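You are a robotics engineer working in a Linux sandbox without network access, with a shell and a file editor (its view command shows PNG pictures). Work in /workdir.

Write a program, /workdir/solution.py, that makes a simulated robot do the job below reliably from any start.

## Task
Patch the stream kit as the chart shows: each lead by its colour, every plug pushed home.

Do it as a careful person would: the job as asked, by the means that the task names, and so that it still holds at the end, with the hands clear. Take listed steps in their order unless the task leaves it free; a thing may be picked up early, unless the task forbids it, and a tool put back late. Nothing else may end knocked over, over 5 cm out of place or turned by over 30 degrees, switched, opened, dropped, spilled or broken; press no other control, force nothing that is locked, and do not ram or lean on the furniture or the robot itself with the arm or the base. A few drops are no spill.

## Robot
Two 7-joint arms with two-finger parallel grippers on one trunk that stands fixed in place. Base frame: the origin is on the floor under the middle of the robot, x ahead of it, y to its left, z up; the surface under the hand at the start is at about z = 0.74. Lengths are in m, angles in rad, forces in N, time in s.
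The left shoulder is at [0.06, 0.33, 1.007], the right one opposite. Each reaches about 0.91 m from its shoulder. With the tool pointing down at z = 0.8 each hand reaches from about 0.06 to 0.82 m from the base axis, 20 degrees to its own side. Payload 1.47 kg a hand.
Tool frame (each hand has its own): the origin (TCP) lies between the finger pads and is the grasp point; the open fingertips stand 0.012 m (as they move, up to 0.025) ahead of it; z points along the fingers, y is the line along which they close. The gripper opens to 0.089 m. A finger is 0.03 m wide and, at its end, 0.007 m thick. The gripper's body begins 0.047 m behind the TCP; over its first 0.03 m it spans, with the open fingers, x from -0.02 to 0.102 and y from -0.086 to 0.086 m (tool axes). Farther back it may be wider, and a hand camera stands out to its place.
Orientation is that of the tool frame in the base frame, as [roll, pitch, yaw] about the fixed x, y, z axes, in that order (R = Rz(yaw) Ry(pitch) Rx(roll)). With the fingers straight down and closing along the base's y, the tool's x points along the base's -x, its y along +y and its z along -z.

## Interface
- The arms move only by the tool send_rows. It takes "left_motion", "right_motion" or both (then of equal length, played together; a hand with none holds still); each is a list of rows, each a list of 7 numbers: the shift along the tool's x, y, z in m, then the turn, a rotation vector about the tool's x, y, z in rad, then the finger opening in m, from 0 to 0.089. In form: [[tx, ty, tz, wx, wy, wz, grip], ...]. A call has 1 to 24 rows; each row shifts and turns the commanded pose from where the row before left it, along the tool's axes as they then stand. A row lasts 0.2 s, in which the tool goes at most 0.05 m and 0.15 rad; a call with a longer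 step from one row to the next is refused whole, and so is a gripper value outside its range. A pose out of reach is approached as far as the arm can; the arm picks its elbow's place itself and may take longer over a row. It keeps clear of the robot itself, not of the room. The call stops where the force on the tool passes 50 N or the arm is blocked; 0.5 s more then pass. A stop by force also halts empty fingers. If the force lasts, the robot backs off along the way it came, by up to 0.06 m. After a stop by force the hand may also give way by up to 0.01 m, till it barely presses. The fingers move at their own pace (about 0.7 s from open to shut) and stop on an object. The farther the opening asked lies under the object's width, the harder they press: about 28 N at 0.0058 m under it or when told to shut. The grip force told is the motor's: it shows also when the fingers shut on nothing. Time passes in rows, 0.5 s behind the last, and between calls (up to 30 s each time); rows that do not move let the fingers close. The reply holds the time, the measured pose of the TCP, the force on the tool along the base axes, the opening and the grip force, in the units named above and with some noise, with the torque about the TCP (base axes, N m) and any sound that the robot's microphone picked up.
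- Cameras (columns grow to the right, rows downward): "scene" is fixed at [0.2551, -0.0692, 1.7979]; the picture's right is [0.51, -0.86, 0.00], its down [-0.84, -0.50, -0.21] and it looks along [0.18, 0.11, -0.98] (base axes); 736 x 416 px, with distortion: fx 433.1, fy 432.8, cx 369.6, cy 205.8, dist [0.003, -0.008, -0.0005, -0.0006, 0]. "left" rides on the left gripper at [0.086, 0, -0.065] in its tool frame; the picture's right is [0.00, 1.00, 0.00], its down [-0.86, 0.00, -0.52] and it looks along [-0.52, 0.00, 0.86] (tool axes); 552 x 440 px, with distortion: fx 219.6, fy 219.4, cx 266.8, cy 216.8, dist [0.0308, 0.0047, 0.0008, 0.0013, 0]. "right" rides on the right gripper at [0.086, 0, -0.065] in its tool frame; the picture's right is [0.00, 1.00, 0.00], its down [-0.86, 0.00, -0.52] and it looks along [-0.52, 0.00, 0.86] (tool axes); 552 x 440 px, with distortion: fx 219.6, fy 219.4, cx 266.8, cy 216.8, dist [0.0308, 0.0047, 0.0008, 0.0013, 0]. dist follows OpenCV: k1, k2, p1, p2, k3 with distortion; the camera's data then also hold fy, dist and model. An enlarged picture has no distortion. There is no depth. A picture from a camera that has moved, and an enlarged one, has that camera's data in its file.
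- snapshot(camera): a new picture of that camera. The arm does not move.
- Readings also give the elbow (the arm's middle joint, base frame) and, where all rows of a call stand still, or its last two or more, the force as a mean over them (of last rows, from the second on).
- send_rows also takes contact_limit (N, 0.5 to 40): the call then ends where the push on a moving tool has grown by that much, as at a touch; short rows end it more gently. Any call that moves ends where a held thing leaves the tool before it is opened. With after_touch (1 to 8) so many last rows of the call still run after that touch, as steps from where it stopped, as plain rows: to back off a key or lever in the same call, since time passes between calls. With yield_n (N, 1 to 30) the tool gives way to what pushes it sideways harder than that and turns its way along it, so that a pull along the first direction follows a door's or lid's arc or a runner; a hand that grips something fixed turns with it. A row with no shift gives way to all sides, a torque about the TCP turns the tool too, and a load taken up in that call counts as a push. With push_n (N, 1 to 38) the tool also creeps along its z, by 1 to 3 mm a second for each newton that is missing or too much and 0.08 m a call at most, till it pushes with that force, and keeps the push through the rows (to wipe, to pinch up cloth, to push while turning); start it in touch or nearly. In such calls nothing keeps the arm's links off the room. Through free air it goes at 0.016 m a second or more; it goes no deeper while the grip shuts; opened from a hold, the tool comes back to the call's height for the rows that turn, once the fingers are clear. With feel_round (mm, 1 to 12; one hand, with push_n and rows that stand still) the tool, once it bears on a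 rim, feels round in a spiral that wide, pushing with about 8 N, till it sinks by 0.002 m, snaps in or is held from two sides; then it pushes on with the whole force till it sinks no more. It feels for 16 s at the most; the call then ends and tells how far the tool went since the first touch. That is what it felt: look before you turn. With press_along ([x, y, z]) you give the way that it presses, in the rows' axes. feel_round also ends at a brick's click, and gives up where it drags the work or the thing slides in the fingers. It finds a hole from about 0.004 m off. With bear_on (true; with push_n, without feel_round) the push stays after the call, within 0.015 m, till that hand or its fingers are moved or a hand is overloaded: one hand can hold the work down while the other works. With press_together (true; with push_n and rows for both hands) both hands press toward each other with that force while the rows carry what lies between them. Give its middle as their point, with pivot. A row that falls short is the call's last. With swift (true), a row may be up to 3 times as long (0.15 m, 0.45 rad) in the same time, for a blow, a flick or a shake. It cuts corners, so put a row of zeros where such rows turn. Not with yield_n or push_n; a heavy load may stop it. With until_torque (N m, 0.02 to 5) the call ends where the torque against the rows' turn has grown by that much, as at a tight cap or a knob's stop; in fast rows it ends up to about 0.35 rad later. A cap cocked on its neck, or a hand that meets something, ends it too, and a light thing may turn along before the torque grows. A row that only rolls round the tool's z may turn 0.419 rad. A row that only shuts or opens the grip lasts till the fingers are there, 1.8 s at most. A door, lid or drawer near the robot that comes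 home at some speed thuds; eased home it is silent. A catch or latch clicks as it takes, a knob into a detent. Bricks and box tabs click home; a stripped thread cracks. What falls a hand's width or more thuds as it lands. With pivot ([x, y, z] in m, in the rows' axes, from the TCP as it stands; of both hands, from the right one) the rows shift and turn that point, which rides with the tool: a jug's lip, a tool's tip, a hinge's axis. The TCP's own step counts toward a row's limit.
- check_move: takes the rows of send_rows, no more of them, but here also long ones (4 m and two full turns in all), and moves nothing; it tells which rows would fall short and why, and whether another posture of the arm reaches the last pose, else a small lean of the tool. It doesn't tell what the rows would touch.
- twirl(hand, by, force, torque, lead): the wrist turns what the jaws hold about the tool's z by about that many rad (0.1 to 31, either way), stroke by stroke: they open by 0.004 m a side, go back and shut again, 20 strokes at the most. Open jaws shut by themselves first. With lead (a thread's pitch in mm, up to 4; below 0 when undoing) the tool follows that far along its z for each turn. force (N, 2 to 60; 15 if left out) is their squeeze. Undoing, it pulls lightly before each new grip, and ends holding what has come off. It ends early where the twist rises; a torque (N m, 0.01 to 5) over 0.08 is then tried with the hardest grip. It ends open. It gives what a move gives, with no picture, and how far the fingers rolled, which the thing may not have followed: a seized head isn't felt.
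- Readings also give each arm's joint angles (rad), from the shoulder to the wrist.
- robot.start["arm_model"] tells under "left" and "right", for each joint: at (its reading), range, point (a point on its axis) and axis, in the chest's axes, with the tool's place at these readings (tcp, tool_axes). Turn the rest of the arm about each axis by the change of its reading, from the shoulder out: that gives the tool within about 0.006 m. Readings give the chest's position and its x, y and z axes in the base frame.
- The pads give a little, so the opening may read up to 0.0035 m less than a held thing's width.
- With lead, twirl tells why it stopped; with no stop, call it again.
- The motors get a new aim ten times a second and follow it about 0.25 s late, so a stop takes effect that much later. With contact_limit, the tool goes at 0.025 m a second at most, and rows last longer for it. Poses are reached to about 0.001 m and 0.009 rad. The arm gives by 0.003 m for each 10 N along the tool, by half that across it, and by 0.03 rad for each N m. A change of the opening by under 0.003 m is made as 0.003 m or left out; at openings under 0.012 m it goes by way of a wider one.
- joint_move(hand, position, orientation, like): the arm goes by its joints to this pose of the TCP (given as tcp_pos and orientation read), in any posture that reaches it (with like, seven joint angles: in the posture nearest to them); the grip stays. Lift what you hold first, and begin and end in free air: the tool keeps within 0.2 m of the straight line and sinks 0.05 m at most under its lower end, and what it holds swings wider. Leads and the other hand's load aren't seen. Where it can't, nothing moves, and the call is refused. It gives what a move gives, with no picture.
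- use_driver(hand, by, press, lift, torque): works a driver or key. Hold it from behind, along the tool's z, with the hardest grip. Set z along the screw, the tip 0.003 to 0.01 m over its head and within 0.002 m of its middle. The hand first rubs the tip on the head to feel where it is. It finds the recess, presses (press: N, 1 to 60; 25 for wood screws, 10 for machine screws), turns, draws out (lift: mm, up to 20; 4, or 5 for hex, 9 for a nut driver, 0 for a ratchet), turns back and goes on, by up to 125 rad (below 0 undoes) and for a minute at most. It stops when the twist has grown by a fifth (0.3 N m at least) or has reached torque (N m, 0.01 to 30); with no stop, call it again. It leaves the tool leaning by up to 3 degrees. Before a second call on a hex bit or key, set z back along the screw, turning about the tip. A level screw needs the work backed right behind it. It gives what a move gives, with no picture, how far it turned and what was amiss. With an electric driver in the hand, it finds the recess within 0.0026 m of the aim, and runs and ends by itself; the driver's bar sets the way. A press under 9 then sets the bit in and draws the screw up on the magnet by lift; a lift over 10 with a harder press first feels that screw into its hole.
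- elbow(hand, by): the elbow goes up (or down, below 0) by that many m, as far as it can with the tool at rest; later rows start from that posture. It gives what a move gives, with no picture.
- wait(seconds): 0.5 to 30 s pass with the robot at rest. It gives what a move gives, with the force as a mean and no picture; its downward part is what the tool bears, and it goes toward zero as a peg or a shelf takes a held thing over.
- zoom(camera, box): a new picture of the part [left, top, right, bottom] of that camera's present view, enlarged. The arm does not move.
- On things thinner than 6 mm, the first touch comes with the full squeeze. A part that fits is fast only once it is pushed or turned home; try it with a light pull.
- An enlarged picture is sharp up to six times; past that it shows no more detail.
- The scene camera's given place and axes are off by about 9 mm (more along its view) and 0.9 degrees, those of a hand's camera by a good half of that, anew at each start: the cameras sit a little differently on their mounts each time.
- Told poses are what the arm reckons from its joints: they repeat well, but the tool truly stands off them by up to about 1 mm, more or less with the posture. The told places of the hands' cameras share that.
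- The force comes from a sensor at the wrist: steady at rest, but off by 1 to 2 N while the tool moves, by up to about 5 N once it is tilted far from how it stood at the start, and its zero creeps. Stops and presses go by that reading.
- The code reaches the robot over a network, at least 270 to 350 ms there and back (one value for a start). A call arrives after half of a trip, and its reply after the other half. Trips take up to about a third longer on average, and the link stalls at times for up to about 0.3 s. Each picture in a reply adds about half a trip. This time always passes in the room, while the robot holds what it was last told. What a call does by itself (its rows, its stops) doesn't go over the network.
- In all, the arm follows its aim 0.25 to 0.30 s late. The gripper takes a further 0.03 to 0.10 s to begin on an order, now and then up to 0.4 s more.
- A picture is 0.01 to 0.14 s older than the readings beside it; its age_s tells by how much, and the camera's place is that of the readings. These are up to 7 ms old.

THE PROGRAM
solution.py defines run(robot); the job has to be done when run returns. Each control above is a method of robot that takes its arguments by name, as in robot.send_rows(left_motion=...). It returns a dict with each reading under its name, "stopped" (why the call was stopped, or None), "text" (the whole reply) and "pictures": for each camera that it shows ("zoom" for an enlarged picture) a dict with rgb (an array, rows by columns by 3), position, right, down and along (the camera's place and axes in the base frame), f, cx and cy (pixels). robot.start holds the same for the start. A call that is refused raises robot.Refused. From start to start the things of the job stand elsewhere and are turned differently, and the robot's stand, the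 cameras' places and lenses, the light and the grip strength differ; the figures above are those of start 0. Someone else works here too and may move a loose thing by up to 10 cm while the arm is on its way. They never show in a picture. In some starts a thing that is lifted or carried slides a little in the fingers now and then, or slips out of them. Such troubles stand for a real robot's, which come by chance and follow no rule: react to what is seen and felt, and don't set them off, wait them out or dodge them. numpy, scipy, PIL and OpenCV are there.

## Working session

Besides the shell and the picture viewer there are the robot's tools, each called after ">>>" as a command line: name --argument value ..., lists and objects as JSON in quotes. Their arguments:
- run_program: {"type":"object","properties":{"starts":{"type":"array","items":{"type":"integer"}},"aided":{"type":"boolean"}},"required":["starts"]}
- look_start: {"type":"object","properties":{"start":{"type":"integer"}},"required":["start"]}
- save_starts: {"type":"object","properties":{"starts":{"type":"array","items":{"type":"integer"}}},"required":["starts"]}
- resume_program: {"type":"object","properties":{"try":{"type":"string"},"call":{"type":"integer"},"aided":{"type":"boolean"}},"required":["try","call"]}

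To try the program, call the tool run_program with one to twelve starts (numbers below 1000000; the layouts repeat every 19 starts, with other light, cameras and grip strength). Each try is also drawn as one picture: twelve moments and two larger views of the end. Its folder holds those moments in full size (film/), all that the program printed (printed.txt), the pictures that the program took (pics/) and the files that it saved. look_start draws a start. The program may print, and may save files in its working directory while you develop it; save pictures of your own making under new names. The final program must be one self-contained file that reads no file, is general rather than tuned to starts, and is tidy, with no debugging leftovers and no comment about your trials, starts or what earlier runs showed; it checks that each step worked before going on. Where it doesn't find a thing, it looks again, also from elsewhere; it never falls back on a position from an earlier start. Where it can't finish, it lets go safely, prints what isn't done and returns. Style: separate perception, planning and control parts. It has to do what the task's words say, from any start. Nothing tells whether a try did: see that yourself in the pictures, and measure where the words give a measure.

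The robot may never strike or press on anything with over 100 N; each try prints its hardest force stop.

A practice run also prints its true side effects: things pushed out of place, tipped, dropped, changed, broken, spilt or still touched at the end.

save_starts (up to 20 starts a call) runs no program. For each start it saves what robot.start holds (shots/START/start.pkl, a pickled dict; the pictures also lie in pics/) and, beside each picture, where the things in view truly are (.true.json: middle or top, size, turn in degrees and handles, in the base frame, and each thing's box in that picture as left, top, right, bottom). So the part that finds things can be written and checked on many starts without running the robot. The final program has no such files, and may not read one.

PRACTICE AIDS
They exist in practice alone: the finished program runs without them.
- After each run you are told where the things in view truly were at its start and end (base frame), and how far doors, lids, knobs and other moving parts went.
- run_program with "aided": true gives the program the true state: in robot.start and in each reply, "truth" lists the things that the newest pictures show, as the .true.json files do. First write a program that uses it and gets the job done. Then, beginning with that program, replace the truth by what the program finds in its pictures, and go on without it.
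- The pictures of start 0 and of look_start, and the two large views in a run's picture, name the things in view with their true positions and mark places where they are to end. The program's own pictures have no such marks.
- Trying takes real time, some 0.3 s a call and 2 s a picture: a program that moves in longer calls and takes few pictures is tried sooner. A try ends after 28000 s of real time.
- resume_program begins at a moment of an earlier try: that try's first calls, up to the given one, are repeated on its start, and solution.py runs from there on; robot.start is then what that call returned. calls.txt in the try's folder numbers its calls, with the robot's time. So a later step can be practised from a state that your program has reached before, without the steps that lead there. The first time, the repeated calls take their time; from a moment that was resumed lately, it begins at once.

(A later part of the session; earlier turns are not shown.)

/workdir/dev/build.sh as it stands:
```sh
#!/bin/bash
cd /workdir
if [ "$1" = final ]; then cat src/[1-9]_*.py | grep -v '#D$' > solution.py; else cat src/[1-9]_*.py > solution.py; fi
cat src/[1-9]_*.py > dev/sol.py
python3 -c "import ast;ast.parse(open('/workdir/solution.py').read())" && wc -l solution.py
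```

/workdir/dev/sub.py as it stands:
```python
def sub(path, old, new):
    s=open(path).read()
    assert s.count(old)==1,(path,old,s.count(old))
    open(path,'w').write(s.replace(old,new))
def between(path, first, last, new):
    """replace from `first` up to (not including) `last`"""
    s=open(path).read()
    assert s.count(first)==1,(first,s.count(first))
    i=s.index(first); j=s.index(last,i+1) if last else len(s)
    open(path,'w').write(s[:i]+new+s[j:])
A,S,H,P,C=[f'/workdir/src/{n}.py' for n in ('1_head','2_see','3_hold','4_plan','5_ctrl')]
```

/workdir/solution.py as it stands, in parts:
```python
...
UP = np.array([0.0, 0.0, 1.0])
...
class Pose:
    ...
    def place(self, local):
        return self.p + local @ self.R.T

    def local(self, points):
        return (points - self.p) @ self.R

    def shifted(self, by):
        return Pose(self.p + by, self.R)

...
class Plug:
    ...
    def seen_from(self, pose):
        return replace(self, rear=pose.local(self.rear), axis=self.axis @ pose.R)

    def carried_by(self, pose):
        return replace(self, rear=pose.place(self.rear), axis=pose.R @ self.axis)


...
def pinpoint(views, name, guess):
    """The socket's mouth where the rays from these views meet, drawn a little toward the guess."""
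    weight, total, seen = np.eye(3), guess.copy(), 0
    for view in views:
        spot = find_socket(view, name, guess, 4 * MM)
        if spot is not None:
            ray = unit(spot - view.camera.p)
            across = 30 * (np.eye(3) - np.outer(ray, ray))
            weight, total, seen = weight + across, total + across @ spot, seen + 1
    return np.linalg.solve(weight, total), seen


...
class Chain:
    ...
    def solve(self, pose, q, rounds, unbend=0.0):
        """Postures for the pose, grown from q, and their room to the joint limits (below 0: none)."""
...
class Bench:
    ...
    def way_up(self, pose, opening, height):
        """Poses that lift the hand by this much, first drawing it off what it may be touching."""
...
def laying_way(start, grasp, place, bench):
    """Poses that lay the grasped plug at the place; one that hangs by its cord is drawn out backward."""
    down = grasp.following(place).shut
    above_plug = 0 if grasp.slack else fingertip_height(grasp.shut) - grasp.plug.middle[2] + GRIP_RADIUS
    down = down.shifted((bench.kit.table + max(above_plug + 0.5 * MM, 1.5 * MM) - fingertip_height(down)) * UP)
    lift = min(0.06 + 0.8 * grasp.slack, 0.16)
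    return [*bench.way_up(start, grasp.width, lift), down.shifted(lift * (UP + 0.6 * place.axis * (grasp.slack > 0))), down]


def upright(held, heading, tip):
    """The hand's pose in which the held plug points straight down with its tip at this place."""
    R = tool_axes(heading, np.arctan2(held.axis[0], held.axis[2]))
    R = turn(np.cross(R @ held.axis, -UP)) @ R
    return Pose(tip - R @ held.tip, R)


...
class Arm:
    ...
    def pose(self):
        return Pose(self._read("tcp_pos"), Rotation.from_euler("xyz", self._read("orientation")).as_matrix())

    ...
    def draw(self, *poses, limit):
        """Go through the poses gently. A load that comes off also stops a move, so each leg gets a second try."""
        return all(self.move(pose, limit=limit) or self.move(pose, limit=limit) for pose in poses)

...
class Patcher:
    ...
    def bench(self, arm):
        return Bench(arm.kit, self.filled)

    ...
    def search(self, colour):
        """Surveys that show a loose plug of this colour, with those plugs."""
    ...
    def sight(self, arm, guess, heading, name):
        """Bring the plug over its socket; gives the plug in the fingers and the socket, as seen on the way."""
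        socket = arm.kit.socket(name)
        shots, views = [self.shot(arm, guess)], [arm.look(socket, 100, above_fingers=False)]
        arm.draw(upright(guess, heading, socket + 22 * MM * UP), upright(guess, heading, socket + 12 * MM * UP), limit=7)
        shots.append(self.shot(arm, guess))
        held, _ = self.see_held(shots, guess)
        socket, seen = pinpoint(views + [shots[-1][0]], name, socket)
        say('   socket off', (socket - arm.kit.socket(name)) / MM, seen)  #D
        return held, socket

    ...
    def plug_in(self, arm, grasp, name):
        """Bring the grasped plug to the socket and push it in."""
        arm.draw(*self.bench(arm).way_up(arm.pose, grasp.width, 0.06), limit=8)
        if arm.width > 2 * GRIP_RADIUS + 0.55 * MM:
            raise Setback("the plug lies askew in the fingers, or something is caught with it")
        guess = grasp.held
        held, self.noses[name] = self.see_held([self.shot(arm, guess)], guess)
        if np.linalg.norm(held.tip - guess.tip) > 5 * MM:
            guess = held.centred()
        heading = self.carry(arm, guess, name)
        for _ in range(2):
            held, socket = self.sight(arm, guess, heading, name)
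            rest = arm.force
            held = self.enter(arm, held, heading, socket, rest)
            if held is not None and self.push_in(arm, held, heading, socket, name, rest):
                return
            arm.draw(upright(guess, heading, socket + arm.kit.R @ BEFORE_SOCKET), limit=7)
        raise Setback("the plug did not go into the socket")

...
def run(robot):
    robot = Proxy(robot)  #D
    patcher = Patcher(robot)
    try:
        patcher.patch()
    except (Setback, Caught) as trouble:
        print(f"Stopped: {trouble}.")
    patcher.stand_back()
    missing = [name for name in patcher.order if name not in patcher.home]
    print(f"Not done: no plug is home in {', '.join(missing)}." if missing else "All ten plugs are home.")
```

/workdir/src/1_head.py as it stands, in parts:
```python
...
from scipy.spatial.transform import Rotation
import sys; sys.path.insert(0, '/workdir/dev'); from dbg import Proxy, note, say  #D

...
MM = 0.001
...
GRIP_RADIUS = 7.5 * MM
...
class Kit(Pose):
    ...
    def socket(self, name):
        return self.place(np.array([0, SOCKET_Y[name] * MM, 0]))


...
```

```bash
cd /workdir; cat > /tmp/e2.py <<'E'
import sys; sys.path.insert(0,'/workdir/dev')
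from sub import *
sub(C,"if arm.width > 2 * GRIP_RADIUS + 0.55 * MM:","if arm.width > 2 * GRIP_RADIUS + 1.5 * MM:")
# tidy pinpoint
sub(S,"""    weight, total, seen = np.eye(3), guess.copy(), 0
""","""    weight, total = np.eye(3), guess
""")
sub(S,"""            weight, total, seen = weight + across, total + across @ spot, seen + 1
    return np.linalg.solve(weight, total), seen""","""            weight, total = weight + across, total + across @ spot
    return np.linalg.solve(weight, total)""")
sub(C,"""        socket, seen = pinpoint(views + [shots[-1][0]], name, socket)
        say('   socket off', (socket - arm.kit.socket(name)) / MM, seen)  #D""","""        socket = pinpoint(views + [shots[-1][0]], name, socket)
        say('   socket off', (socket - arm.kit.socket(name)) / MM)  #D""")
E
python3 /tmp/e2.py; tail -c 200 src/1_head.py | cat -A | tail -4; for f in src/*; do tail -n 3 $f | cat -A | cut -c1-80; echo ---; done; dev/build.sh final; awk 'length>120{print FILENAME": "FNR": "length}' solution.py
python3 - <<'E'
import ast,re,collections
src=open('/workdir/solution.py').read()
t=ast.parse(src)
names=[]
for n in ast.walk(t):
    if isinstance(n,(ast.FunctionDef,ast.ClassDef)): names.append(n.name)
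for n in t.body:
    if isinstance(n,ast.Assign):
        for x in ast.walk(n.targets[0]):
            if isinstance(x,ast.Name): names.append(x.id)
    if isinstance(n,(ast.Import,ast.ImportFrom)): names+= [a.asname or a.name for a in n.names]
for k in set(names):
    if len(re.findall(r'\b'+re.escape(k)+r'\b',src))<2: print('unused',k)
# unused locals
for f in ast.walk(t):
    if isinstance(f,ast.FunctionDef):
        st={x.id for x in ast.walk(f) if isinstance(x,ast.Name) and isinstance(x.ctx,ast.Store)}|{a.arg for a in f.args.args}
        ld={x.id for x in ast.walk(f) if isinstance(x,ast.Name) and isinstance(x.ctx,ast.Load)}
        u=st-ld-{'_','self'}
        if u: print(f.name,u)
attrs=collections.Counter(re.findall(r'self\.(\w+)',src))
for a in attrs:
    if len(re.findall(r'\.'+a+r'\b',src))<2 and not re.search(r'def '+a+r'\b',src) and not re.search(r'^\s+'+a+':',src,re.M): print('attr',a)
E
```

```text
    def carried_by(self, pose):$
        return replace(self, rear=pose.place(self.rear), axis=pose.R @ self.axis)$
$
$
        return replace(self, rear=pose.place(self.rear), axis=pose.R @ self.axis
$
$
---
    return Plug(colour, rears[0], axes[0], score) if score > 0.35 else None$
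$
$
---
    return max(options, key=lambda option: option[0].score)$
$
$
---
                    plans += [Plan(side, plug, grasp, q[i], way, place, costs[i]
                              for i in np.argsort(costs)[:2] if np.isfinite(cost
        return plans$
---
    patcher.stand_back()$
    missing = [name for name in patcher.order if name not in patcher.home]$
    print(f"Not done: no plug is home in {', '.join(missing)}." if missing else 
---
1829 solution.py
solution.py: 1026: 124
solution.py: 1605: 121
unused carried_by
```

```bash
cd /workdir; sed -n '1026p;1605p' solution.py; cat > /tmp/e3.py <<'E'
import sys; sys.path.insert(0,'/workdir/dev')
from sub import *
sub(A,'''        return replace(self, rear=pose.local(self.rear), axis=self.axis @ pose.R)

    def carried_by(self, pose):
        return replace(self, rear=pose.place(self.rear), axis=pose.R @ self.axis)
''','''        return replace(self, rear=pose.local(self.rear), axis=self.axis @ pose.R)
    def carried_by(self, pose):  #D
        return replace(self, rear=pose.place(self.rear), axis=pose.R @ self.axis)  #D
''')
open(P,'a').write('\n\n')
sub(P,'''    return [*bench.way_up(start, grasp.width, lift), down.shifted(lift * (UP + 0.6 * place.axis * (grasp.slack > 0))), down]
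''','''    above = down.shifted(lift * (UP + 0.6 * place.axis if grasp.slack else UP))
    return [*bench.way_up(start, grasp.width, lift), above, down]
''')
sub(C,'''        arm.draw(upright(guess, heading, socket + 22 * MM * UP), upright(guess, heading, socket + 12 * MM * UP), limit=7)
''','''        arm.draw(*(upright(guess, heading, socket + height * UP) for height in (22 * MM, 12 * MM)), limit=7)
''')
sub(C,"except (Setback, Caught) as trouble:","except (Setback, Caught, robot.Refused) as trouble:")
E
python3 /tmp/e3.py; dev/build.sh final; awk 'length>120{print FILENAME": "FNR": "length}' solution.py; grep -n "#D\|say(\|note(" solution.py; python3 -c "
import importlib.util as u; s=u.spec_from_file_location('x','/workdir/solution.py'); m=u.module_from_spec(s); import sys; sys.modules['x']=m; s.loader.exec_module(m); print('ok')"
```

```text
    return [*bench.way_up(start, grasp.width, lift), down.shifted(lift * (UP + 0.6 * place.axis * (grasp.slack > 0))), down]
        arm.draw(upright(guess, heading, socket + 22 * MM * UP), upright(guess, heading, socket + 12 * MM * UP), limit=7)
1829 solution.py
1260:    def _note(self, reply):
1279:        return all(self._note(self.robot.send_rows(**{f"{self.side}_motion": rows[i:i + 24]}, **options))
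1291:        self._note(self.robot.send_rows(**{f"{self.side}_motion": [[0.0] * 6 + [self.opening]] * 2}))
1298:        return self._note(self.robot.send_rows(**{f"{self.side}_motion": rows}, push_n=force,
1311:            return self._note(self.robot.joint_move(
ok
```

>>> run_program --starts '[19,20,21,22,23,24,25,26,27,28,32,34]'

```text
start 19: the program ran to its end; ended at 1278 s after 570 calls; force stops 0; side effects: none; picture: runs/025_start19/film.png
truly, at the start (base frame, m): red lead middle [0.439, 0.171, 0.745]; red plug middle [0.478, 0.304, 0.747], turned -26.0 degrees; red plug middle [0.519, 0.283, 0.747], turned -24.0 degrees; blue lead middle [0.459, 0.162, 0.744]; blue plug middle [0.369, 0.271, 0.748], turned -57.0 degrees; blue plug middle [0.41, 0.288, 0.748], turned -62.0 degrees; yellow lead middle [0.381, -0.182, 0.744]; yellow plug middle [0.362, -0.045, 0.747], turned 180.0 degrees; yellow plug middle [0.407, -0.048, 0.747], turned 177.0 degrees; green lead middle [0.412, -0.257, 0.744]; green plug middle [0.461, -0.13, 0.748], turned 162.0 degrees; green plug middle [0.503, -0.152, 0.747], turned 3.0 degrees; purple lead middle [0.371, -0.319, 0.745]; purple plug middle [0.336, -0.197, 0.747], turned -6.0 degrees; purple plug middle [0.359, -0.191, 0.752], turned -100.0 degrees; patch chart middle [0.829, 0.091, 0.873], turned -84.0 degrees
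truly, at the end (base frame, m): red lead middle [0.526, 0.2, 0.835]; red plug middle [0.562, 0.365, 0.79], turned 7.0 degrees; red plug middle [0.562, 0.08, 0.79], turned -76.0 degrees; blue lead middle [0.522, 0.13, 0.818]; blue plug middle [0.562, 0.235, 0.79], turned 20.0 degrees; blue plug middle [0.562, 0.04, 0.79], turned -80.0 degrees; yellow lead middle [0.515, -0.124, 0.809]; yellow plug middle [0.562, -0.04, 0.79], turned -135.0 degrees; yellow plug middle [0.562, -0.178, 0.79], turned 129.0 degrees; green lead middle [0.52, -0.223, 0.811]; green plug middle [0.562, -0.08, 0.79], turned -79.0 degrees; green plug middle [0.562, -0.325, 0.79], turned -67.0 degrees; purple lead middle [0.538, -0.333, 0.816]; purple plug middle [0.562, -0.222, 0.799], turned 89.0 degrees; purple plug middle [0.562, -0.435, 0.799], turned -92.0 degrees
All ten plugs are home.

start 20: the program ran to its end; ended at 1101 s after 510 calls; force stops 0; side effects: none; picture: runs/025_start20/film.png
truly, at the start (base frame, m): red lead middle [0.518, 0.044, 0.743]; red plug middle [0.509, 0.165, 0.747], turned -22.0 degrees; red plug middle [0.55, 0.143, 0.747], turned -14.0 degrees; blue lead middle [0.495, 0.474, 0.743]; blue plug middle [0.404, 0.546, 0.747], turned 74.0 degrees; blue plug middle [0.427, 0.6, 0.747], turned 41.0 degrees; yellow lead middle [0.427, -0.054, 0.743]; yellow plug middle [0.413, 0.083, 0.747], turned 150.0 degrees; yellow plug middle [0.459, 0.08, 0.747], turned 0.0 degrees; green lead middle [0.481, -0.155, 0.743]; green plug middle [0.502, -0.019, 0.748], turned 4.0 degrees; green plug middle [0.546, -0.033, 0.747], turned 111.0 degrees; purple lead middle [0.415, -0.341, 0.743]; purple plug middle [0.416, -0.211, 0.747],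 turned -84.0 degrees; purple plug middle [0.462, -0.22, 0.748], turned -98.0 degrees
truly, at the end (base frame, m): red lead middle [0.597, 0.241, 0.844]; red plug middle [0.612, 0.415, 0.79], turned -59.0 degrees; red plug middle [0.612, 0.13, 0.79], turned -112.0 degrees; blue lead middle [0.545, 0.2, 0.813]; blue plug middle [0.612, 0.285, 0.79], turned -84.0 degrees; blue plug middle [0.612, 0.09, 0.79], turned -84.0 degrees; yellow lead middle [0.566, -0.096, 0.808]; yellow plug middle [0.612, 0.01, 0.79], turned -26.0 degrees; yellow plug middle [0.612, -0.128, 0.79], turned -90.0 degrees; green lead middle [0.578, -0.178, 0.804]; green plug middle [0.612, -0.03, 0.79], turned -74.0 degrees; green plug middle [0.612, -0.275, 0.79], turned -84.0 degrees; purple lead middle [0.576, -0.29, 0.82]; purple plug middle [0.612, -0.172, 0.799], turned 89.0 degrees; purple plug middle [0.612, -0.385, 0.799], turned -91.0 degrees
All ten plugs are home.

start 21: the program ran to its end; ended at 1517 s after 671 calls; force stops 0; side effects: none; picture: runs/025_start21/film.png
truly, at the start (base frame, m): red lead middle [0.299, 0.09, 0.744]; red plug middle [0.281, 0.227, 0.748], turned -71.0 degrees; red plug middle [0.328, 0.225, 0.747], turned 69.0 degrees; blue lead middle [0.282, 0.224, 0.757]; blue plug middle [0.241, 0.343, 0.747], turned 23.0 degrees; blue plug middle [0.284, 0.359, 0.747], turned -163.0 degrees; yellow lead middle [0.254, -0.1, 0.743]; yellow plug middle [0.244, 0.039, 0.747], turned 11.0 degrees; yellow plug middle [0.29, 0.031, 0.748], turned -21.0 degrees; green lead middle [0.381, -0.272, 0.743]; green plug middle [0.367, -0.134, 0.747], turned 16.0 degrees; green plug middle [0.413, -0.137, 0.747], turned 50.0 degrees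; purple lead middle [0.246, -0.348, 0.743]; purple plug middle [0.235, -0.219, 0.747], turned -81.0 degrees; purple plug middle [0.281, -0.223, 0.747], turned -106.0 degrees; patch chart middle [0.663, -0.008, 0.873], turned -93.0 degrees
truly, at the end (base frame, m): red lead middle [0.45, 0.201, 0.838]; red plug middle [0.462, 0.365, 0.79], turned -37.0 degrees; red plug middle [0.462, 0.08, 0.79], turned 29.0 degrees; blue lead middle [0.419, 0.136, 0.808]; blue plug middle [0.462, 0.235, 0.79], turned -60.0 degrees; blue plug middle [0.462, 0.04, 0.79], turned -91.0 degrees; yellow lead middle [0.436, -0.116, 0.811]; yellow plug middle [0.462, -0.04, 0.79], turned -84.0 degrees; yellow plug middle [0.462, -0.178, 0.79], turned -93.0 degrees; green lead middle [0.424, -0.237, 0.816]; green plug middle [0.462, -0.08, 0.79], turned -48.0 degrees; green plug middle [0.462, -0.325, 0.79], turned -63.0 degrees; purple lead middle [0.439, -0.332, 0.826]; purple plug middle [0.462, -0.222, 0.799], turned 89.0 degrees; purple plug middle [0.462, -0.435, 0.799], turned -91.0 degrees
CROWD CAM OUT: the fingers did not close on the plug
CROWD CAM OUT: the fingers did not close on the plug
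CROWD CAM OUT: the plug lies askew in the fingers
All ten plugs are home.

start 22: the program ran to its end; ended at 1253 s after 582 calls; force stops 0; side effects: none; picture: runs/025_start22/film.png
truly, at the start (base frame, m): red lead middle [0.453, 0.154, 0.743]; red plug middle [0.443, 0.292, 0.747], turned 49.0 degrees; red plug middle [0.489, 0.287, 0.747], turned 18.0 degrees; blue lead middle [0.494, 0.418, 0.743]; blue plug middle [0.433, 0.536, 0.747], turned 43.0 degrees; blue plug middle [0.473, 0.557, 0.747], turned 34.0 degrees; yellow lead middle [0.334, 0.044, 0.743]; yellow plug middle [0.354, 0.181, 0.747], turned -1.0 degrees; yellow plug middle [0.398, 0.166, 0.747], turned 87.0 degrees; green lead middle [0.47, -0.106, 0.743]; green plug middle [0.461, 0.032, 0.747], turned 53.0 degrees; green plug middle [0.507, 0.027, 0.747], turned 158.0 degrees; purple lead middle [0.397, -0.252, 0.743]; purple plug middle [0.338, -0.137, 0.747], turned -68.0 degrees; purple plug middle [0.383, -0.124, 0.747], turned -80.0 degrees
truly, at the end (base frame, m): red lead middle [0.574, 0.364, 0.866]; red plug middle [0.562, 0.515, 0.79], turned -38.0 degrees; red plug middle [0.562, 0.23, 0.79], turned -77.0 degrees; blue lead middle [0.548, 0.32, 0.855]; blue plug middle [0.562, 0.385, 0.79], turned -54.0 degrees; blue plug middle [0.562, 0.19, 0.79], turned -88.0 degrees; yellow lead middle [0.521, 0.006, 0.805]; yellow plug middle [0.562, 0.11, 0.79], turned 9.0 degrees; yellow plug middle [0.562, -0.028, 0.79], turned -91.0 degrees; green lead middle [0.52, -0.087, 0.824]; green plug middle [0.562, 0.07, 0.79], turned -50.0 degrees; green plug middle [0.562, -0.175, 0.79], turned -66.0 degrees; purple lead middle [0.54, -0.181, 0.826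]; purple plug middle [0.562, -0.072, 0.799], turned 90.0 degrees; purple plug middle [0.562, -0.285, 0.799], turned -91.0 degrees
All ten plugs are home.

start 23: the program ran to its end; ended at 1369 s after 610 calls; force stops 0; side effects: none; picture: runs/025_start23/film.png
truly, at the start (base frame, m): red lead middle [0.4, 0.091, 0.743]; red plug middle [0.347, 0.208, 0.747], turned 49.0 degrees; red plug middle [0.387, 0.231, 0.747], turned 39.0 degrees; blue lead middle [0.259, 0.31, 0.743]; blue plug middle [0.298, 0.443, 0.747], turned -1.0 degrees; blue plug middle [0.339, 0.422, 0.747], turned -16.0 degrees; yellow lead middle [0.295, -0.056, 0.743]; yellow plug middle [0.257, 0.077, 0.747], turned 25.0 degrees; yellow plug middle [0.303, 0.082, 0.747], turned 168.0 degrees; green lead middle [0.395, -0.193, 0.743]; green plug middle [0.359, -0.06, 0.747], turned 61.0 degrees; green plug middle [0.405, -0.056, 0.747], turned 152.0 degrees; purple lead middle [0.22, -0.356, 0.743]; purple plug middle [0.236, -0.227, 0.747], turned -35.0 degrees; purple plug middle [0.28, -0.241, 0.747], turned -31.0 degrees; patch chart middle [0.71, 0.096, 0.873], turned -104.0 degrees
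truly, at the end (base frame, m): red lead middle [0.431, 0.195, 0.83]; red plug middle [0.462, 0.365, 0.79], turned -61.0 degrees; red plug middle [0.462, 0.08, 0.79], turned 92.0 degrees; blue lead middle [0.423, 0.133, 0.807]; blue plug middle [0.462, 0.235, 0.79], turned -48.0 degrees; blue plug middle [0.462, 0.04, 0.79], turned -87.0 degrees; yellow lead middle [0.413, -0.146, 0.81]; yellow plug middle [0.462, -0.04, 0.79], turned -38.0 degrees; yellow plug middle [0.462, -0.178, 0.79], turned -90.0 degrees; green lead middle [0.439, -0.231, 0.803]; green plug middle [0.462, -0.08, 0.79], turned -40.0 degrees; green plug middle [0.462, -0.325, 0.79], turned -60.0 degrees; purple lead middle [0.429, -0.34, 0.815]; purple plug middle [0.462, -0.222, 0.799], turned 90.0 degrees; purple plug middle [0.462, -0.435, 0.799], turned -91.0 degrees
CROWD CAM OUT: a finger landed on something
All ten plugs are home.

start 24: the program ran to its end; ended at 1336 s after 646 calls; force stops 1, the hardest at 69 N; side effects: none; picture: runs/025_start24/film.png
truly, at the start (base frame, m): red lead middle [0.503, 0.126, 0.743]; red plug middle [0.517, 0.263, 0.747], turned 65.0 degrees; red plug middle [0.561, 0.251, 0.747], turned 8.0 degrees; blue lead middle [0.431, 0.224, 0.743]; blue plug middle [0.426, 0.352, 0.747], turned 26.0 degrees; blue plug middle [0.472, 0.349, 0.747], turned 2.0 degrees; yellow lead middle [0.379, 0.008, 0.743]; yellow plug middle [0.389, 0.145, 0.747], turned -3.0 degrees; yellow plug middle [0.434, 0.134, 0.747], turned 160.0 degrees; green lead middle [0.54, -0.166, 0.743]; green plug middle [0.48, -0.042, 0.747], turned 36.0 degrees; green plug middle [0.524, -0.029, 0.747], turned 70.0 degrees; purple lead middle [0.395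, -0.354, 0.743]; purple plug middle [0.39, -0.224, 0.747], turned -93.0 degrees; purple plug middle [0.436, -0.231, 0.747], turned -105.0 degrees
truly, at the end (base frame, m): red lead middle [0.582, 0.258, 0.82]; red plug middle [0.612, 0.415, 0.79], turned -1.0 degrees; red plug middle [0.612, 0.13, 0.79], turned -85.0 degrees; blue lead middle [0.564, 0.148, 0.816]; blue plug middle [0.612, 0.285, 0.79], turned -73.0 degrees; blue plug middle [0.612, 0.09, 0.79], turned -84.0 degrees; yellow lead middle [0.563, -0.077, 0.803]; yellow plug middle [0.612, 0.01, 0.79], turned -23.0 degrees; yellow plug middle [0.612, -0.128, 0.79], turned -87.0 degrees; green lead middle [0.571, -0.185, 0.828]; green plug middle [0.612, -0.03, 0.79], turned 12.0 degrees; green plug middle [0.612, -0.275, 0.79], turned -60.0 degrees; purple lead middle [0.589, -0.279, 0.829]; purple plug middle [0.612, -0.172, 0.799], turned 90.0 degrees; purple plug middle [0.612, -0.385, 0.799], turned -91.0 degrees
SWITCHER PGM: the plug lies askew in the fingers
All ten plugs are home.

start 25: the program ran to its end; ended at 1160 s after 539 calls; force stops 1, the hardest at 50 N; side effects: none; picture: runs/025_start25/film.png
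truly, at the start (base frame, m): red lead middle [0.347, 0.151, 0.743]; red plug middle [0.347, 0.289, 0.747], turned 21.0 degrees; red plug middle [0.392, 0.281, 0.747], turned 61.0 degrees; blue lead middle [0.232, 0.291, 0.743]; blue plug middle [0.244, 0.429, 0.747], turned -7.0 degrees; blue plug middle [0.289, 0.418, 0.747], turned 1.0 degrees; yellow lead middle [0.257, -0.047, 0.743]; yellow plug middle [0.249, 0.091, 0.747], turned 120.0 degrees; yellow plug middle [0.294, 0.086, 0.747], turned 154.0 degrees; green lead middle [0.4, -0.191, 0.743]; green plug middle [0.352, -0.065, 0.747], turned 26.0 degrees; green plug middle [0.396, -0.052, 0.747], turned -177.0 degrees; purple lead middle [0.246, -0.31, 0.743]; purple plug middle [0.227, -0.182, 0.747], turned -87.0 degrees; purple plug middle [0.273, -0.184, 0.747], turned -98.0 degrees; patch chart middle [0.721, 0.083, 0.873], turned -96.0 degrees
truly, at the end (base frame, m): red lead middle [0.425, 0.249, 0.839]; red plug middle [0.462, 0.415, 0.79], turned 5.0 degrees; red plug middle [0.462, 0.13, 0.79], turned -81.0 degrees; blue lead middle [0.409, 0.18, 0.821]; blue plug middle [0.462, 0.285, 0.79], turned -42.0 degrees; blue plug middle [0.462, 0.09, 0.79], turned -89.0 degrees; yellow lead middle [0.411, -0.095, 0.812]; yellow plug middle [0.462, 0.01, 0.79], turned -37.0 degrees; yellow plug middle [0.462, -0.128, 0.79], turned -92.0 degrees; green lead middle [0.422, -0.185, 0.817]; green plug middle [0.462, -0.03, 0.79], turned -48.0 degrees; green plug middle [0.462, -0.275, 0.79], turned -60.0 degrees; purple lead middle [0.44, -0.28, 0.827]; purple plug middle [0.462, -0.385, 0.799], turned -91.0 degrees
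All ten plugs are home.

start 26: the program ran to its end; ended at 78 s after 51 calls; force stops 0; side effects: none; picture: runs/025_start26/film.png
truly, at the start (base frame, m): red lead middle [0.362, 0.062, 0.743]; red plug middle [0.322, 0.196, 0.747], turned 83.0 degrees; red plug middle [0.383, 0.199, 0.748], turned -36.0 degrees; blue lead middle [0.374, 0.233, 0.743]; blue plug middle [0.315, 0.358, 0.747], turned 62.0 degrees; blue plug middle [0.36, 0.371, 0.747], turned 32.0 degrees; yellow lead middle [0.305, -0.143, 0.743]; yellow plug middle [0.255, -0.014, 0.747], turned -166.0 degrees; yellow plug middle [0.291, -0.008, 0.747], turned 41.0 degrees; green lead middle [0.359, -0.226, 0.744]; green plug middle [0.363, -0.088, 0.747], turned 177.0 degrees; green plug middle [0.397, -0.096, 0.747], turned 77.0 degrees; purple lead middle [0.328, -0.325, 0.744]; purple plug middle [0.243, -0.222, 0.747], turned 122.0 degrees; purple plug middle [0.281, -0.21, 0.748], turned -55.0 degrees
truly, at the end (base frame, m): red lead middle [0.362, 0.062, 0.743]; red plug middle [0.322, 0.196, 0.747], turned 83.0 degrees; red plug middle [0.383, 0.199, 0.748], turned -36.0 degrees; blue lead middle [0.374, 0.233, 0.743]; blue plug middle [0.315, 0.358, 0.747], turned 62.0 degrees; blue plug middle [0.36, 0.371, 0.747], turned 32.0 degrees; yellow lead middle [0.305, -0.143, 0.743]; yellow plug middle [0.291, -0.008, 0.747], turned 41.0 degrees; green lead middle [0.359, -0.226, 0.744]; green plug middle [0.363, -0.088, 0.747], turned 177.0 degrees; green plug middle [0.397, -0.096, 0.747], turned 77.0 degrees; purple lead middle [0.328, -0.325, 0.744]
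Stopped: the left camera saw too few sockets.
Not done: no plug is home in MODEM NET, SCREEN IN, ENCODER NET, ENCODER IN, SWITCHER VIEW, SWITCHER PGM, SWITCHER IN 3, SWITCHER IN 2, CROWD CAM OUT, STAGE CAM OUT.

start 27: the program ran to its end; ended at 47 s after 30 calls; force stops 0; side effects: none; picture: runs/025_start27/film.png
truly, at the start (base frame, m): red lead middle [0.464, 0.047, 0.743]; red plug middle [0.468, 0.185, 0.747], turned 28.0 degrees; red plug middle [0.513, 0.176, 0.747], turned 13.0 degrees; blue lead middle [0.377, 0.23, 0.743]; blue plug middle [0.404, 0.365, 0.747], turned 5.0 degrees; blue plug middle [0.447, 0.349, 0.747], turned -11.0 degrees; yellow lead middle [0.36, -0.058, 0.743]; yellow plug middle [0.333, 0.078, 0.747], turned 20.0 degrees; yellow plug middle [0.38, 0.079, 0.747], turned 164.0 degrees; green lead middle [0.445, -0.193, 0.743]; green plug middle [0.452, -0.056, 0.747], turned 25.0 degrees; green plug middle [0.497, -0.065, 0.747], turned 74.0 degrees; purple lead middle [0.369, -0.331, 0.743]; purple plug middle [0.33, -0.207, 0.747], turned -78.0 degrees; purple plug middle [0.376, -0.202, 0.747], turned -90.0 degrees
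truly, at the end (base frame, m): red lead middle [0.464, 0.047, 0.743]; red plug middle [0.468, 0.185, 0.747], turned 28.0 degrees; red plug middle [0.513, 0.176, 0.747], turned 13.0 degrees; blue lead middle [0.377, 0.23, 0.743]; blue plug middle [0.404, 0.365, 0.747], turned 5.0 degrees; blue plug middle [0.447, 0.349, 0.747], turned -11.0 degrees; yellow lead middle [0.36, -0.058, 0.743]; yellow plug middle [0.333, 0.078, 0.747], turned 20.0 degrees; yellow plug middle [0.38, 0.079, 0.747], turned 164.0 degrees; green lead middle [0.445, -0.193, 0.743]; green plug middle [0.452, -0.056, 0.747], turned 25.0 degrees; green plug middle [0.497, -0.065, 0.747], turned 74.0 degrees; purple lead middle [0.369, -0.331, 0.743]; purple plug middle [0.33, -0.207, 0.747], turned -78.0 degrees; purple plug middle [0.376, -0.202, 0.747], turned -90.0 degrees
Stopped: the right camera saw too few sockets.
Not done: no plug is home in MODEM NET, SCREEN IN, ENCODER NET, ENCODER IN, SWITCHER VIEW, SWITCHER PGM, SWITCHER IN 3, SWITCHER IN 2, CROWD CAM OUT, STAGE CAM OUT.

start 28: the program ran to its end; ended at 1460 s after 641 calls; force stops 0; side effects: none; picture: runs/025_start28/film.png
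truly, at the start (base frame, m): red lead middle [0.401, -0.016, 0.743]; red plug middle [0.356, 0.108, 0.747], turned 37.0 degrees; red plug middle [0.399, 0.124, 0.747], turned 32.0 degrees; blue lead middle [0.27, 0.092, 0.743]; blue plug middle [0.299, 0.227, 0.747], turned 14.0 degrees; yellow lead middle [0.255, -0.154, 0.743]; yellow plug middle [0.229, -0.019, 0.747], turned 104.0 degrees; yellow plug middle [0.274, -0.017, 0.747], turned 166.0 degrees; green lead middle [0.407, -0.279, 0.743]; green plug middle [0.36, -0.159, 0.747], turned 42.0 degrees; green plug middle [0.401, -0.138, 0.747], turned 166.0 degrees; purple lead middle [0.322, -0.402, 0.743]; purple plug middle [0.27, -0.287, 0.747], turned -67.0 degrees; purple plug middle [0.315, -0.269, 0.747], turned 98.0 degrees; patch chart middle [0.651, 0.029, 0.873], turned -90.0 degrees; gaffer tape roll middle [0.77, -0.51, 0.764], turned -90.0 degrees
truly, at the end (base frame, m): red lead middle [0.429, 0.146, 0.856]; red plug middle [0.462, 0.315, 0.79], turned -60.0 degrees; red plug middle [0.462, 0.03, 0.79], turned -86.0 degrees; blue lead middle [0.443, 0.105, 0.847]; blue plug middle [0.462, 0.185, 0.79], turned -56.0 degrees; blue plug middle [0.462, -0.01, 0.79], turned -92.0 degrees; yellow lead middle [0.423, -0.196, 0.806]; yellow plug middle [0.462, -0.09, 0.79], turned 14.0 degrees; yellow plug middle [0.462, -0.228, 0.79], turned -82.0 degrees; green lead middle [0.434, -0.292, 0.853]; green plug middle [0.462, -0.375, 0.79], turned 115.0 degrees; green plug middle [0.462, -0.13, 0.79], turned 135.0 degrees; purple lead middle [0.413, -0.378, 0.844]; purple plug middle [0.462, -0.272, 0.799], turned -90.0 degrees; purple plug middle [0.462, -0.485, 0.799], turned -91.0 degrees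; windshield middle [0.35, 0.87, 0.77], turned -90.0 degrees
SCREEN IN: the fingers did not close on the plug
All ten plugs are home.

start 32: the program ran to its end; ended at 3486 s after 2012 calls; force stops 0; side effects: feed yellow lead a on the floor; feed yellow lead b on the floor; picture: runs/025_start32/film.png
truly, at the start (base frame, m): red lead middle [0.553, 0.044, 0.743]; red plug middle [0.511, 0.169, 0.747], turned 35.0 degrees; red plug middle [0.554, 0.184, 0.747], turned 33.0 degrees; blue lead middle [0.502, 0.288, 0.743]; blue plug middle [0.414, 0.394, 0.747], turned 53.0 degrees; blue plug middle [0.453, 0.417, 0.747], turned 40.0 degrees; yellow lead middle [0.476, -0.113, 0.744]; yellow plug middle [0.407, 0.007, 0.747], turned -160.0 degrees; yellow plug middle [0.45, 0.022, 0.747], turned -160.0 degrees; green lead middle [0.515, -0.235, 0.745]; green plug middle [0.524, -0.143, 0.747], turned -159.0 degrees; green plug middle [0.536, -0.117, 0.747], turned -157.0 degrees; purple lead middle [0.442, -0.409, 0.743]; purple plug middle [0.402, -0.286, 0.747], turned -71.0 degrees; purple plug middle [0.447, -0.28, 0.747], turned -91.0 degrees; patch chart middle [0.839, -0.127, 0.873], turned -77.0 degrees
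truly, at the end (base frame, m): red lead middle [0.572, 0.196, 0.836]; red plug middle [0.612, 0.365, 0.79], turned -64.0 degrees; red plug middle [0.612, 0.08, 0.79], turned -89.0 degrees; blue lead middle [0.562, 0.129, 0.82]; blue plug middle [0.612, 0.235, 0.79], turned -52.0 degrees; blue plug middle [0.612, 0.04, 0.79], turned -80.0 degrees; yellow lead middle [0.22, -0.445, 0.003]; yellow plug middle [0.236, -0.309, 0.008], turned -11.0 degrees; yellow plug middle [0.292, -0.324, 0.008], turned -21.0 degrees; green lead middle [0.501, -0.293, 0.771]; green plug middle [0.345, -0.312, 0.687], turned 73.0 degrees; green plug middle [0.612, -0.325, 0.79], turned 105.0 degrees; purple lead middle [0.581, -0.343, 0.817]; purple plug middle [0.612, -0.222, 0.799], turned 90.0 degrees; purple plug middle [0.612, -0.435, 0.799], turned -90.0 degrees
SCREEN IN: the fingers did not close on the plug
ENCODER IN: no plug could be taken
ENCODER IN: no plug could be taken
ENCODER IN: no plug could be taken
SWITCHER VIEW: no plug could be taken
SWITCHER VIEW: no plug could be taken
SWITCHER VIEW: no plug could be taken
SWITCHER PGM: no plug could be taken
SWITCHER PGM: no plug could be taken
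SWITCHER PGM: no plug could be taken
ENCODER IN: no plug could be taken
ENCODER IN: no plug could be taken
ENCODER IN: no plug could be taken
SWITCHER VIEW: no plug could be taken
SWITCHER VIEW: no plug could be taken
SWITCHER VIEW: no plug could be taken
SWITCHER PGM: no plug could be taken
SWITCHER PGM: no plug could be taken
SWITCHER PGM: no plug could be taken
ENCODER IN: no plug could be taken
ENCODER IN: no plug could be taken
ENCODER IN: no plug could be taken
SWITCHER VIEW: no plug could be taken
SWITCHER VIEW: no plug could be taken
SWITCHER VIEW: no plug could be taken
SWITCHER PGM: no plug could be taken
SWITCHER PGM: no plug could be taken
SWITCHER PGM: no plug could be taken
Not done: no plug is home in ENCODER IN, SWITCHER VIEW, SWITCHER PGM.

start 34: the program ran to its end; ended at 1158 s after 546 calls; force stops 0; side effects: none; picture: runs/025_start34/film.png
truly, at the start (base frame, m): red lead middle [0.383, 0.076, 0.743]; red plug middle [0.375, 0.214, 0.747], turned 68.0 degrees; red plug middle [0.421, 0.209, 0.747], turned 17.0 degrees; blue lead middle [0.394, 0.269, 0.743]; blue plug middle [0.421, 0.405, 0.747], turned 4.0 degrees; blue plug middle [0.464, 0.388, 0.747], turned -10.0 degrees; yellow lead middle [0.274, -0.102, 0.743]; yellow plug middle [0.294, 0.035, 0.747], turned -17.0 degrees; yellow plug middle [0.337, 0.02, 0.747], turned -17.0 degrees; green lead middle [0.362, -0.207, 0.743]; green plug middle [0.394, -0.073, 0.747], turned 31.0 degrees; green plug middle [0.437, -0.091, 0.747], turned 97.0 degrees; purple lead middle [0.275, -0.359, 0.743]; purple plug middle [0.299, -0.231, 0.747], turned -98.0 degrees; purple plug middle [0.342, -0.248, 0.748], turned -111.0 degrees; patch chart middle [0.746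, -0.095, 0.873], turned -75.0 degrees
truly, at the end (base frame, m): red lead middle [0.499, 0.268, 0.872]; red plug middle [0.512, 0.13, 0.79], turned -85.0 degrees; red plug middle [0.512, 0.415, 0.79], turned -147.0 degrees; blue lead middle [0.495, 0.171, 0.802]; blue plug middle [0.512, 0.285, 0.79], turned 34.0 degrees; blue plug middle [0.512, 0.09, 0.79], turned -76.0 degrees; yellow lead middle [0.464, -0.097, 0.815]; yellow plug middle [0.512, 0.01, 0.79], turned -40.0 degrees; yellow plug middle [0.512, -0.128, 0.79], turned -73.0 degrees; green lead middle [0.474, -0.181, 0.818]; green plug middle [0.512, -0.03, 0.79], turned -3.0 degrees; green plug middle [0.512, -0.275, 0.79], turned -70.0 degrees; purple lead middle [0.492, -0.278, 0.828]; purple plug middle [0.512, -0.172, 0.799], turned 90.0 degrees; purple plug middle [0.512, -0.385, 0.799], turned -91.0 degrees
All ten plugs are home.
```

```bash
cd /workdir; cat runs/025_start27/calls.txt; ls runs/025_start27/pics; cat runs/025_start26/calls.txt | tail -25; cat dev/mont.py; cat dev/show.py
```

```text
1 1.9 s send_rows
2 3.6 s send_rows
3 5.0 s send_rows
4 10.1 s joint_move
5 11.1 s joint_move
6 13.3 s joint_move
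7 13.6 s zoom
8 15.2 s joint_move
9 15.6 s zoom
10 17.9 s joint_move
11 18.2 s zoom
12 21.0 s joint_move
13 21.3 s zoom
14 23.9 s joint_move
15 24.2 s zoom
16 26.6 s joint_move
17 26.9 s zoom
18 29.8 s joint_move
19 30.2 s zoom
20 33.1 s joint_move
21 33.4 s zoom
22 35.9 s joint_move
23 36.2 s zoom
24 38.9 s joint_move
25 39.3 s zoom
26 41.6 s joint_move
27 41.9 s zoom
28 43.4 s send_rows
29 45.3 s send_rows
30 47.2 s joint_move
000_left.json
000_left.png
000_right.json
000_right.png
000_scene.json
000_scene.png
009_zoom.json
009_zoom.png
012_zoom.json
012_zoom.png
014_zoom.json
014_zoom.png
017_zoom.json
017_zoom.png
019_zoom.json
019_zoom.png
022_zoom.json
022_zoom.png
024_zoom.json
024_zoom.png
027_zoom.json
027_zoom.png
029_zoom.json
029_zoom.png
032_zoom.json
032_zoom.png
034_zoom.json
034_zoom.png
27 41.9 s zoom
28 44.2 s joint_move
29 44.6 s zoom
30 47.6 s joint_move
31 50.5 s joint_move
32 50.8 s zoom
33 53.0 s joint_move
34 53.4 s zoom
35 55.7 s joint_move
36 56.0 s zoom
37 58.1 s joint_move
38 58.4 s zoom
39 61.0 s joint_move
40 61.3 s zoom
41 63.1 s joint_move
42 63.4 s zoom
43 66.1 s joint_move
44 66.4 s zoom
45 68.8 s joint_move
46 69.1 s zoom
47 71.5 s joint_move
48 71.8 s zoom
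49 73.2 s send_rows
50 75.3 s send_rows
51 78.3 s joint_move
import sys,cv2,numpy as np
def mont(ims,cols,scale=1.0):
    h=max(i.shape[0] for i in ims); w=max(i.shape[1] for i in ims)
    rows=(len(ims)+cols-1)//cols
    M=np.zeros((rows*h,cols*w,3),np.uint8)
    for k,i in enumerate(ims):
        if i.ndim==2: i=np.dstack([i]*3)
        M[k//cols*h:k//cols*h+i.shape[0],k%cols*w:k%cols*w+i.shape[1]]=i
    if scale!=1: M=cv2.resize(M,None,fx=scale,fy=scale,interpolation=cv2.INTER_AREA if scale<1 else cv2.INTER_CUBIC)
    return M
if __name__=='__main__':
    out=sys.argv[1]; cols=int(sys.argv[2]); sc=float(sys.argv[3])
    cv2.imwrite(out,mont([cv2.imread(f) for f in sys.argv[4:]],cols,sc))
import sys; sys.path.insert(0,'/workdir/dev')
from rd import *
r=sys.argv[1]; pm=picmap(rundir(r)); ims=[]
gain=float(os.environ.get('G',1.3))
for n in sys.argv[2:]:
    n=int(n); k=max(i for i in pm if i<=n)
    im=cv2.imread(pm[k]); im=(255*(im/255.)**(1/gain)).astype(np.uint8)
    cv2.putText(im,f'{r} {k}',(5,18),0,0.6,(255,255,255),2); cv2.putText(im,f'{r} {k}',(5,18),0,0.6,(0,0,0),1)
    ims.append(im)
save(os.environ.get('O','a'),ims,int(os.environ.get('C',3)),float(os.environ.get('S',0.9)))
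```

```bash
cd /workdir; python3 dev/mont.py v/a.png 4 0.65 runs/025_start27/pics/0*_zoom.png; python3 dev/mont.py v/b.png 5 0.55 runs/025_start26/pics/0*_zoom.png
```

```text
(no output)
```

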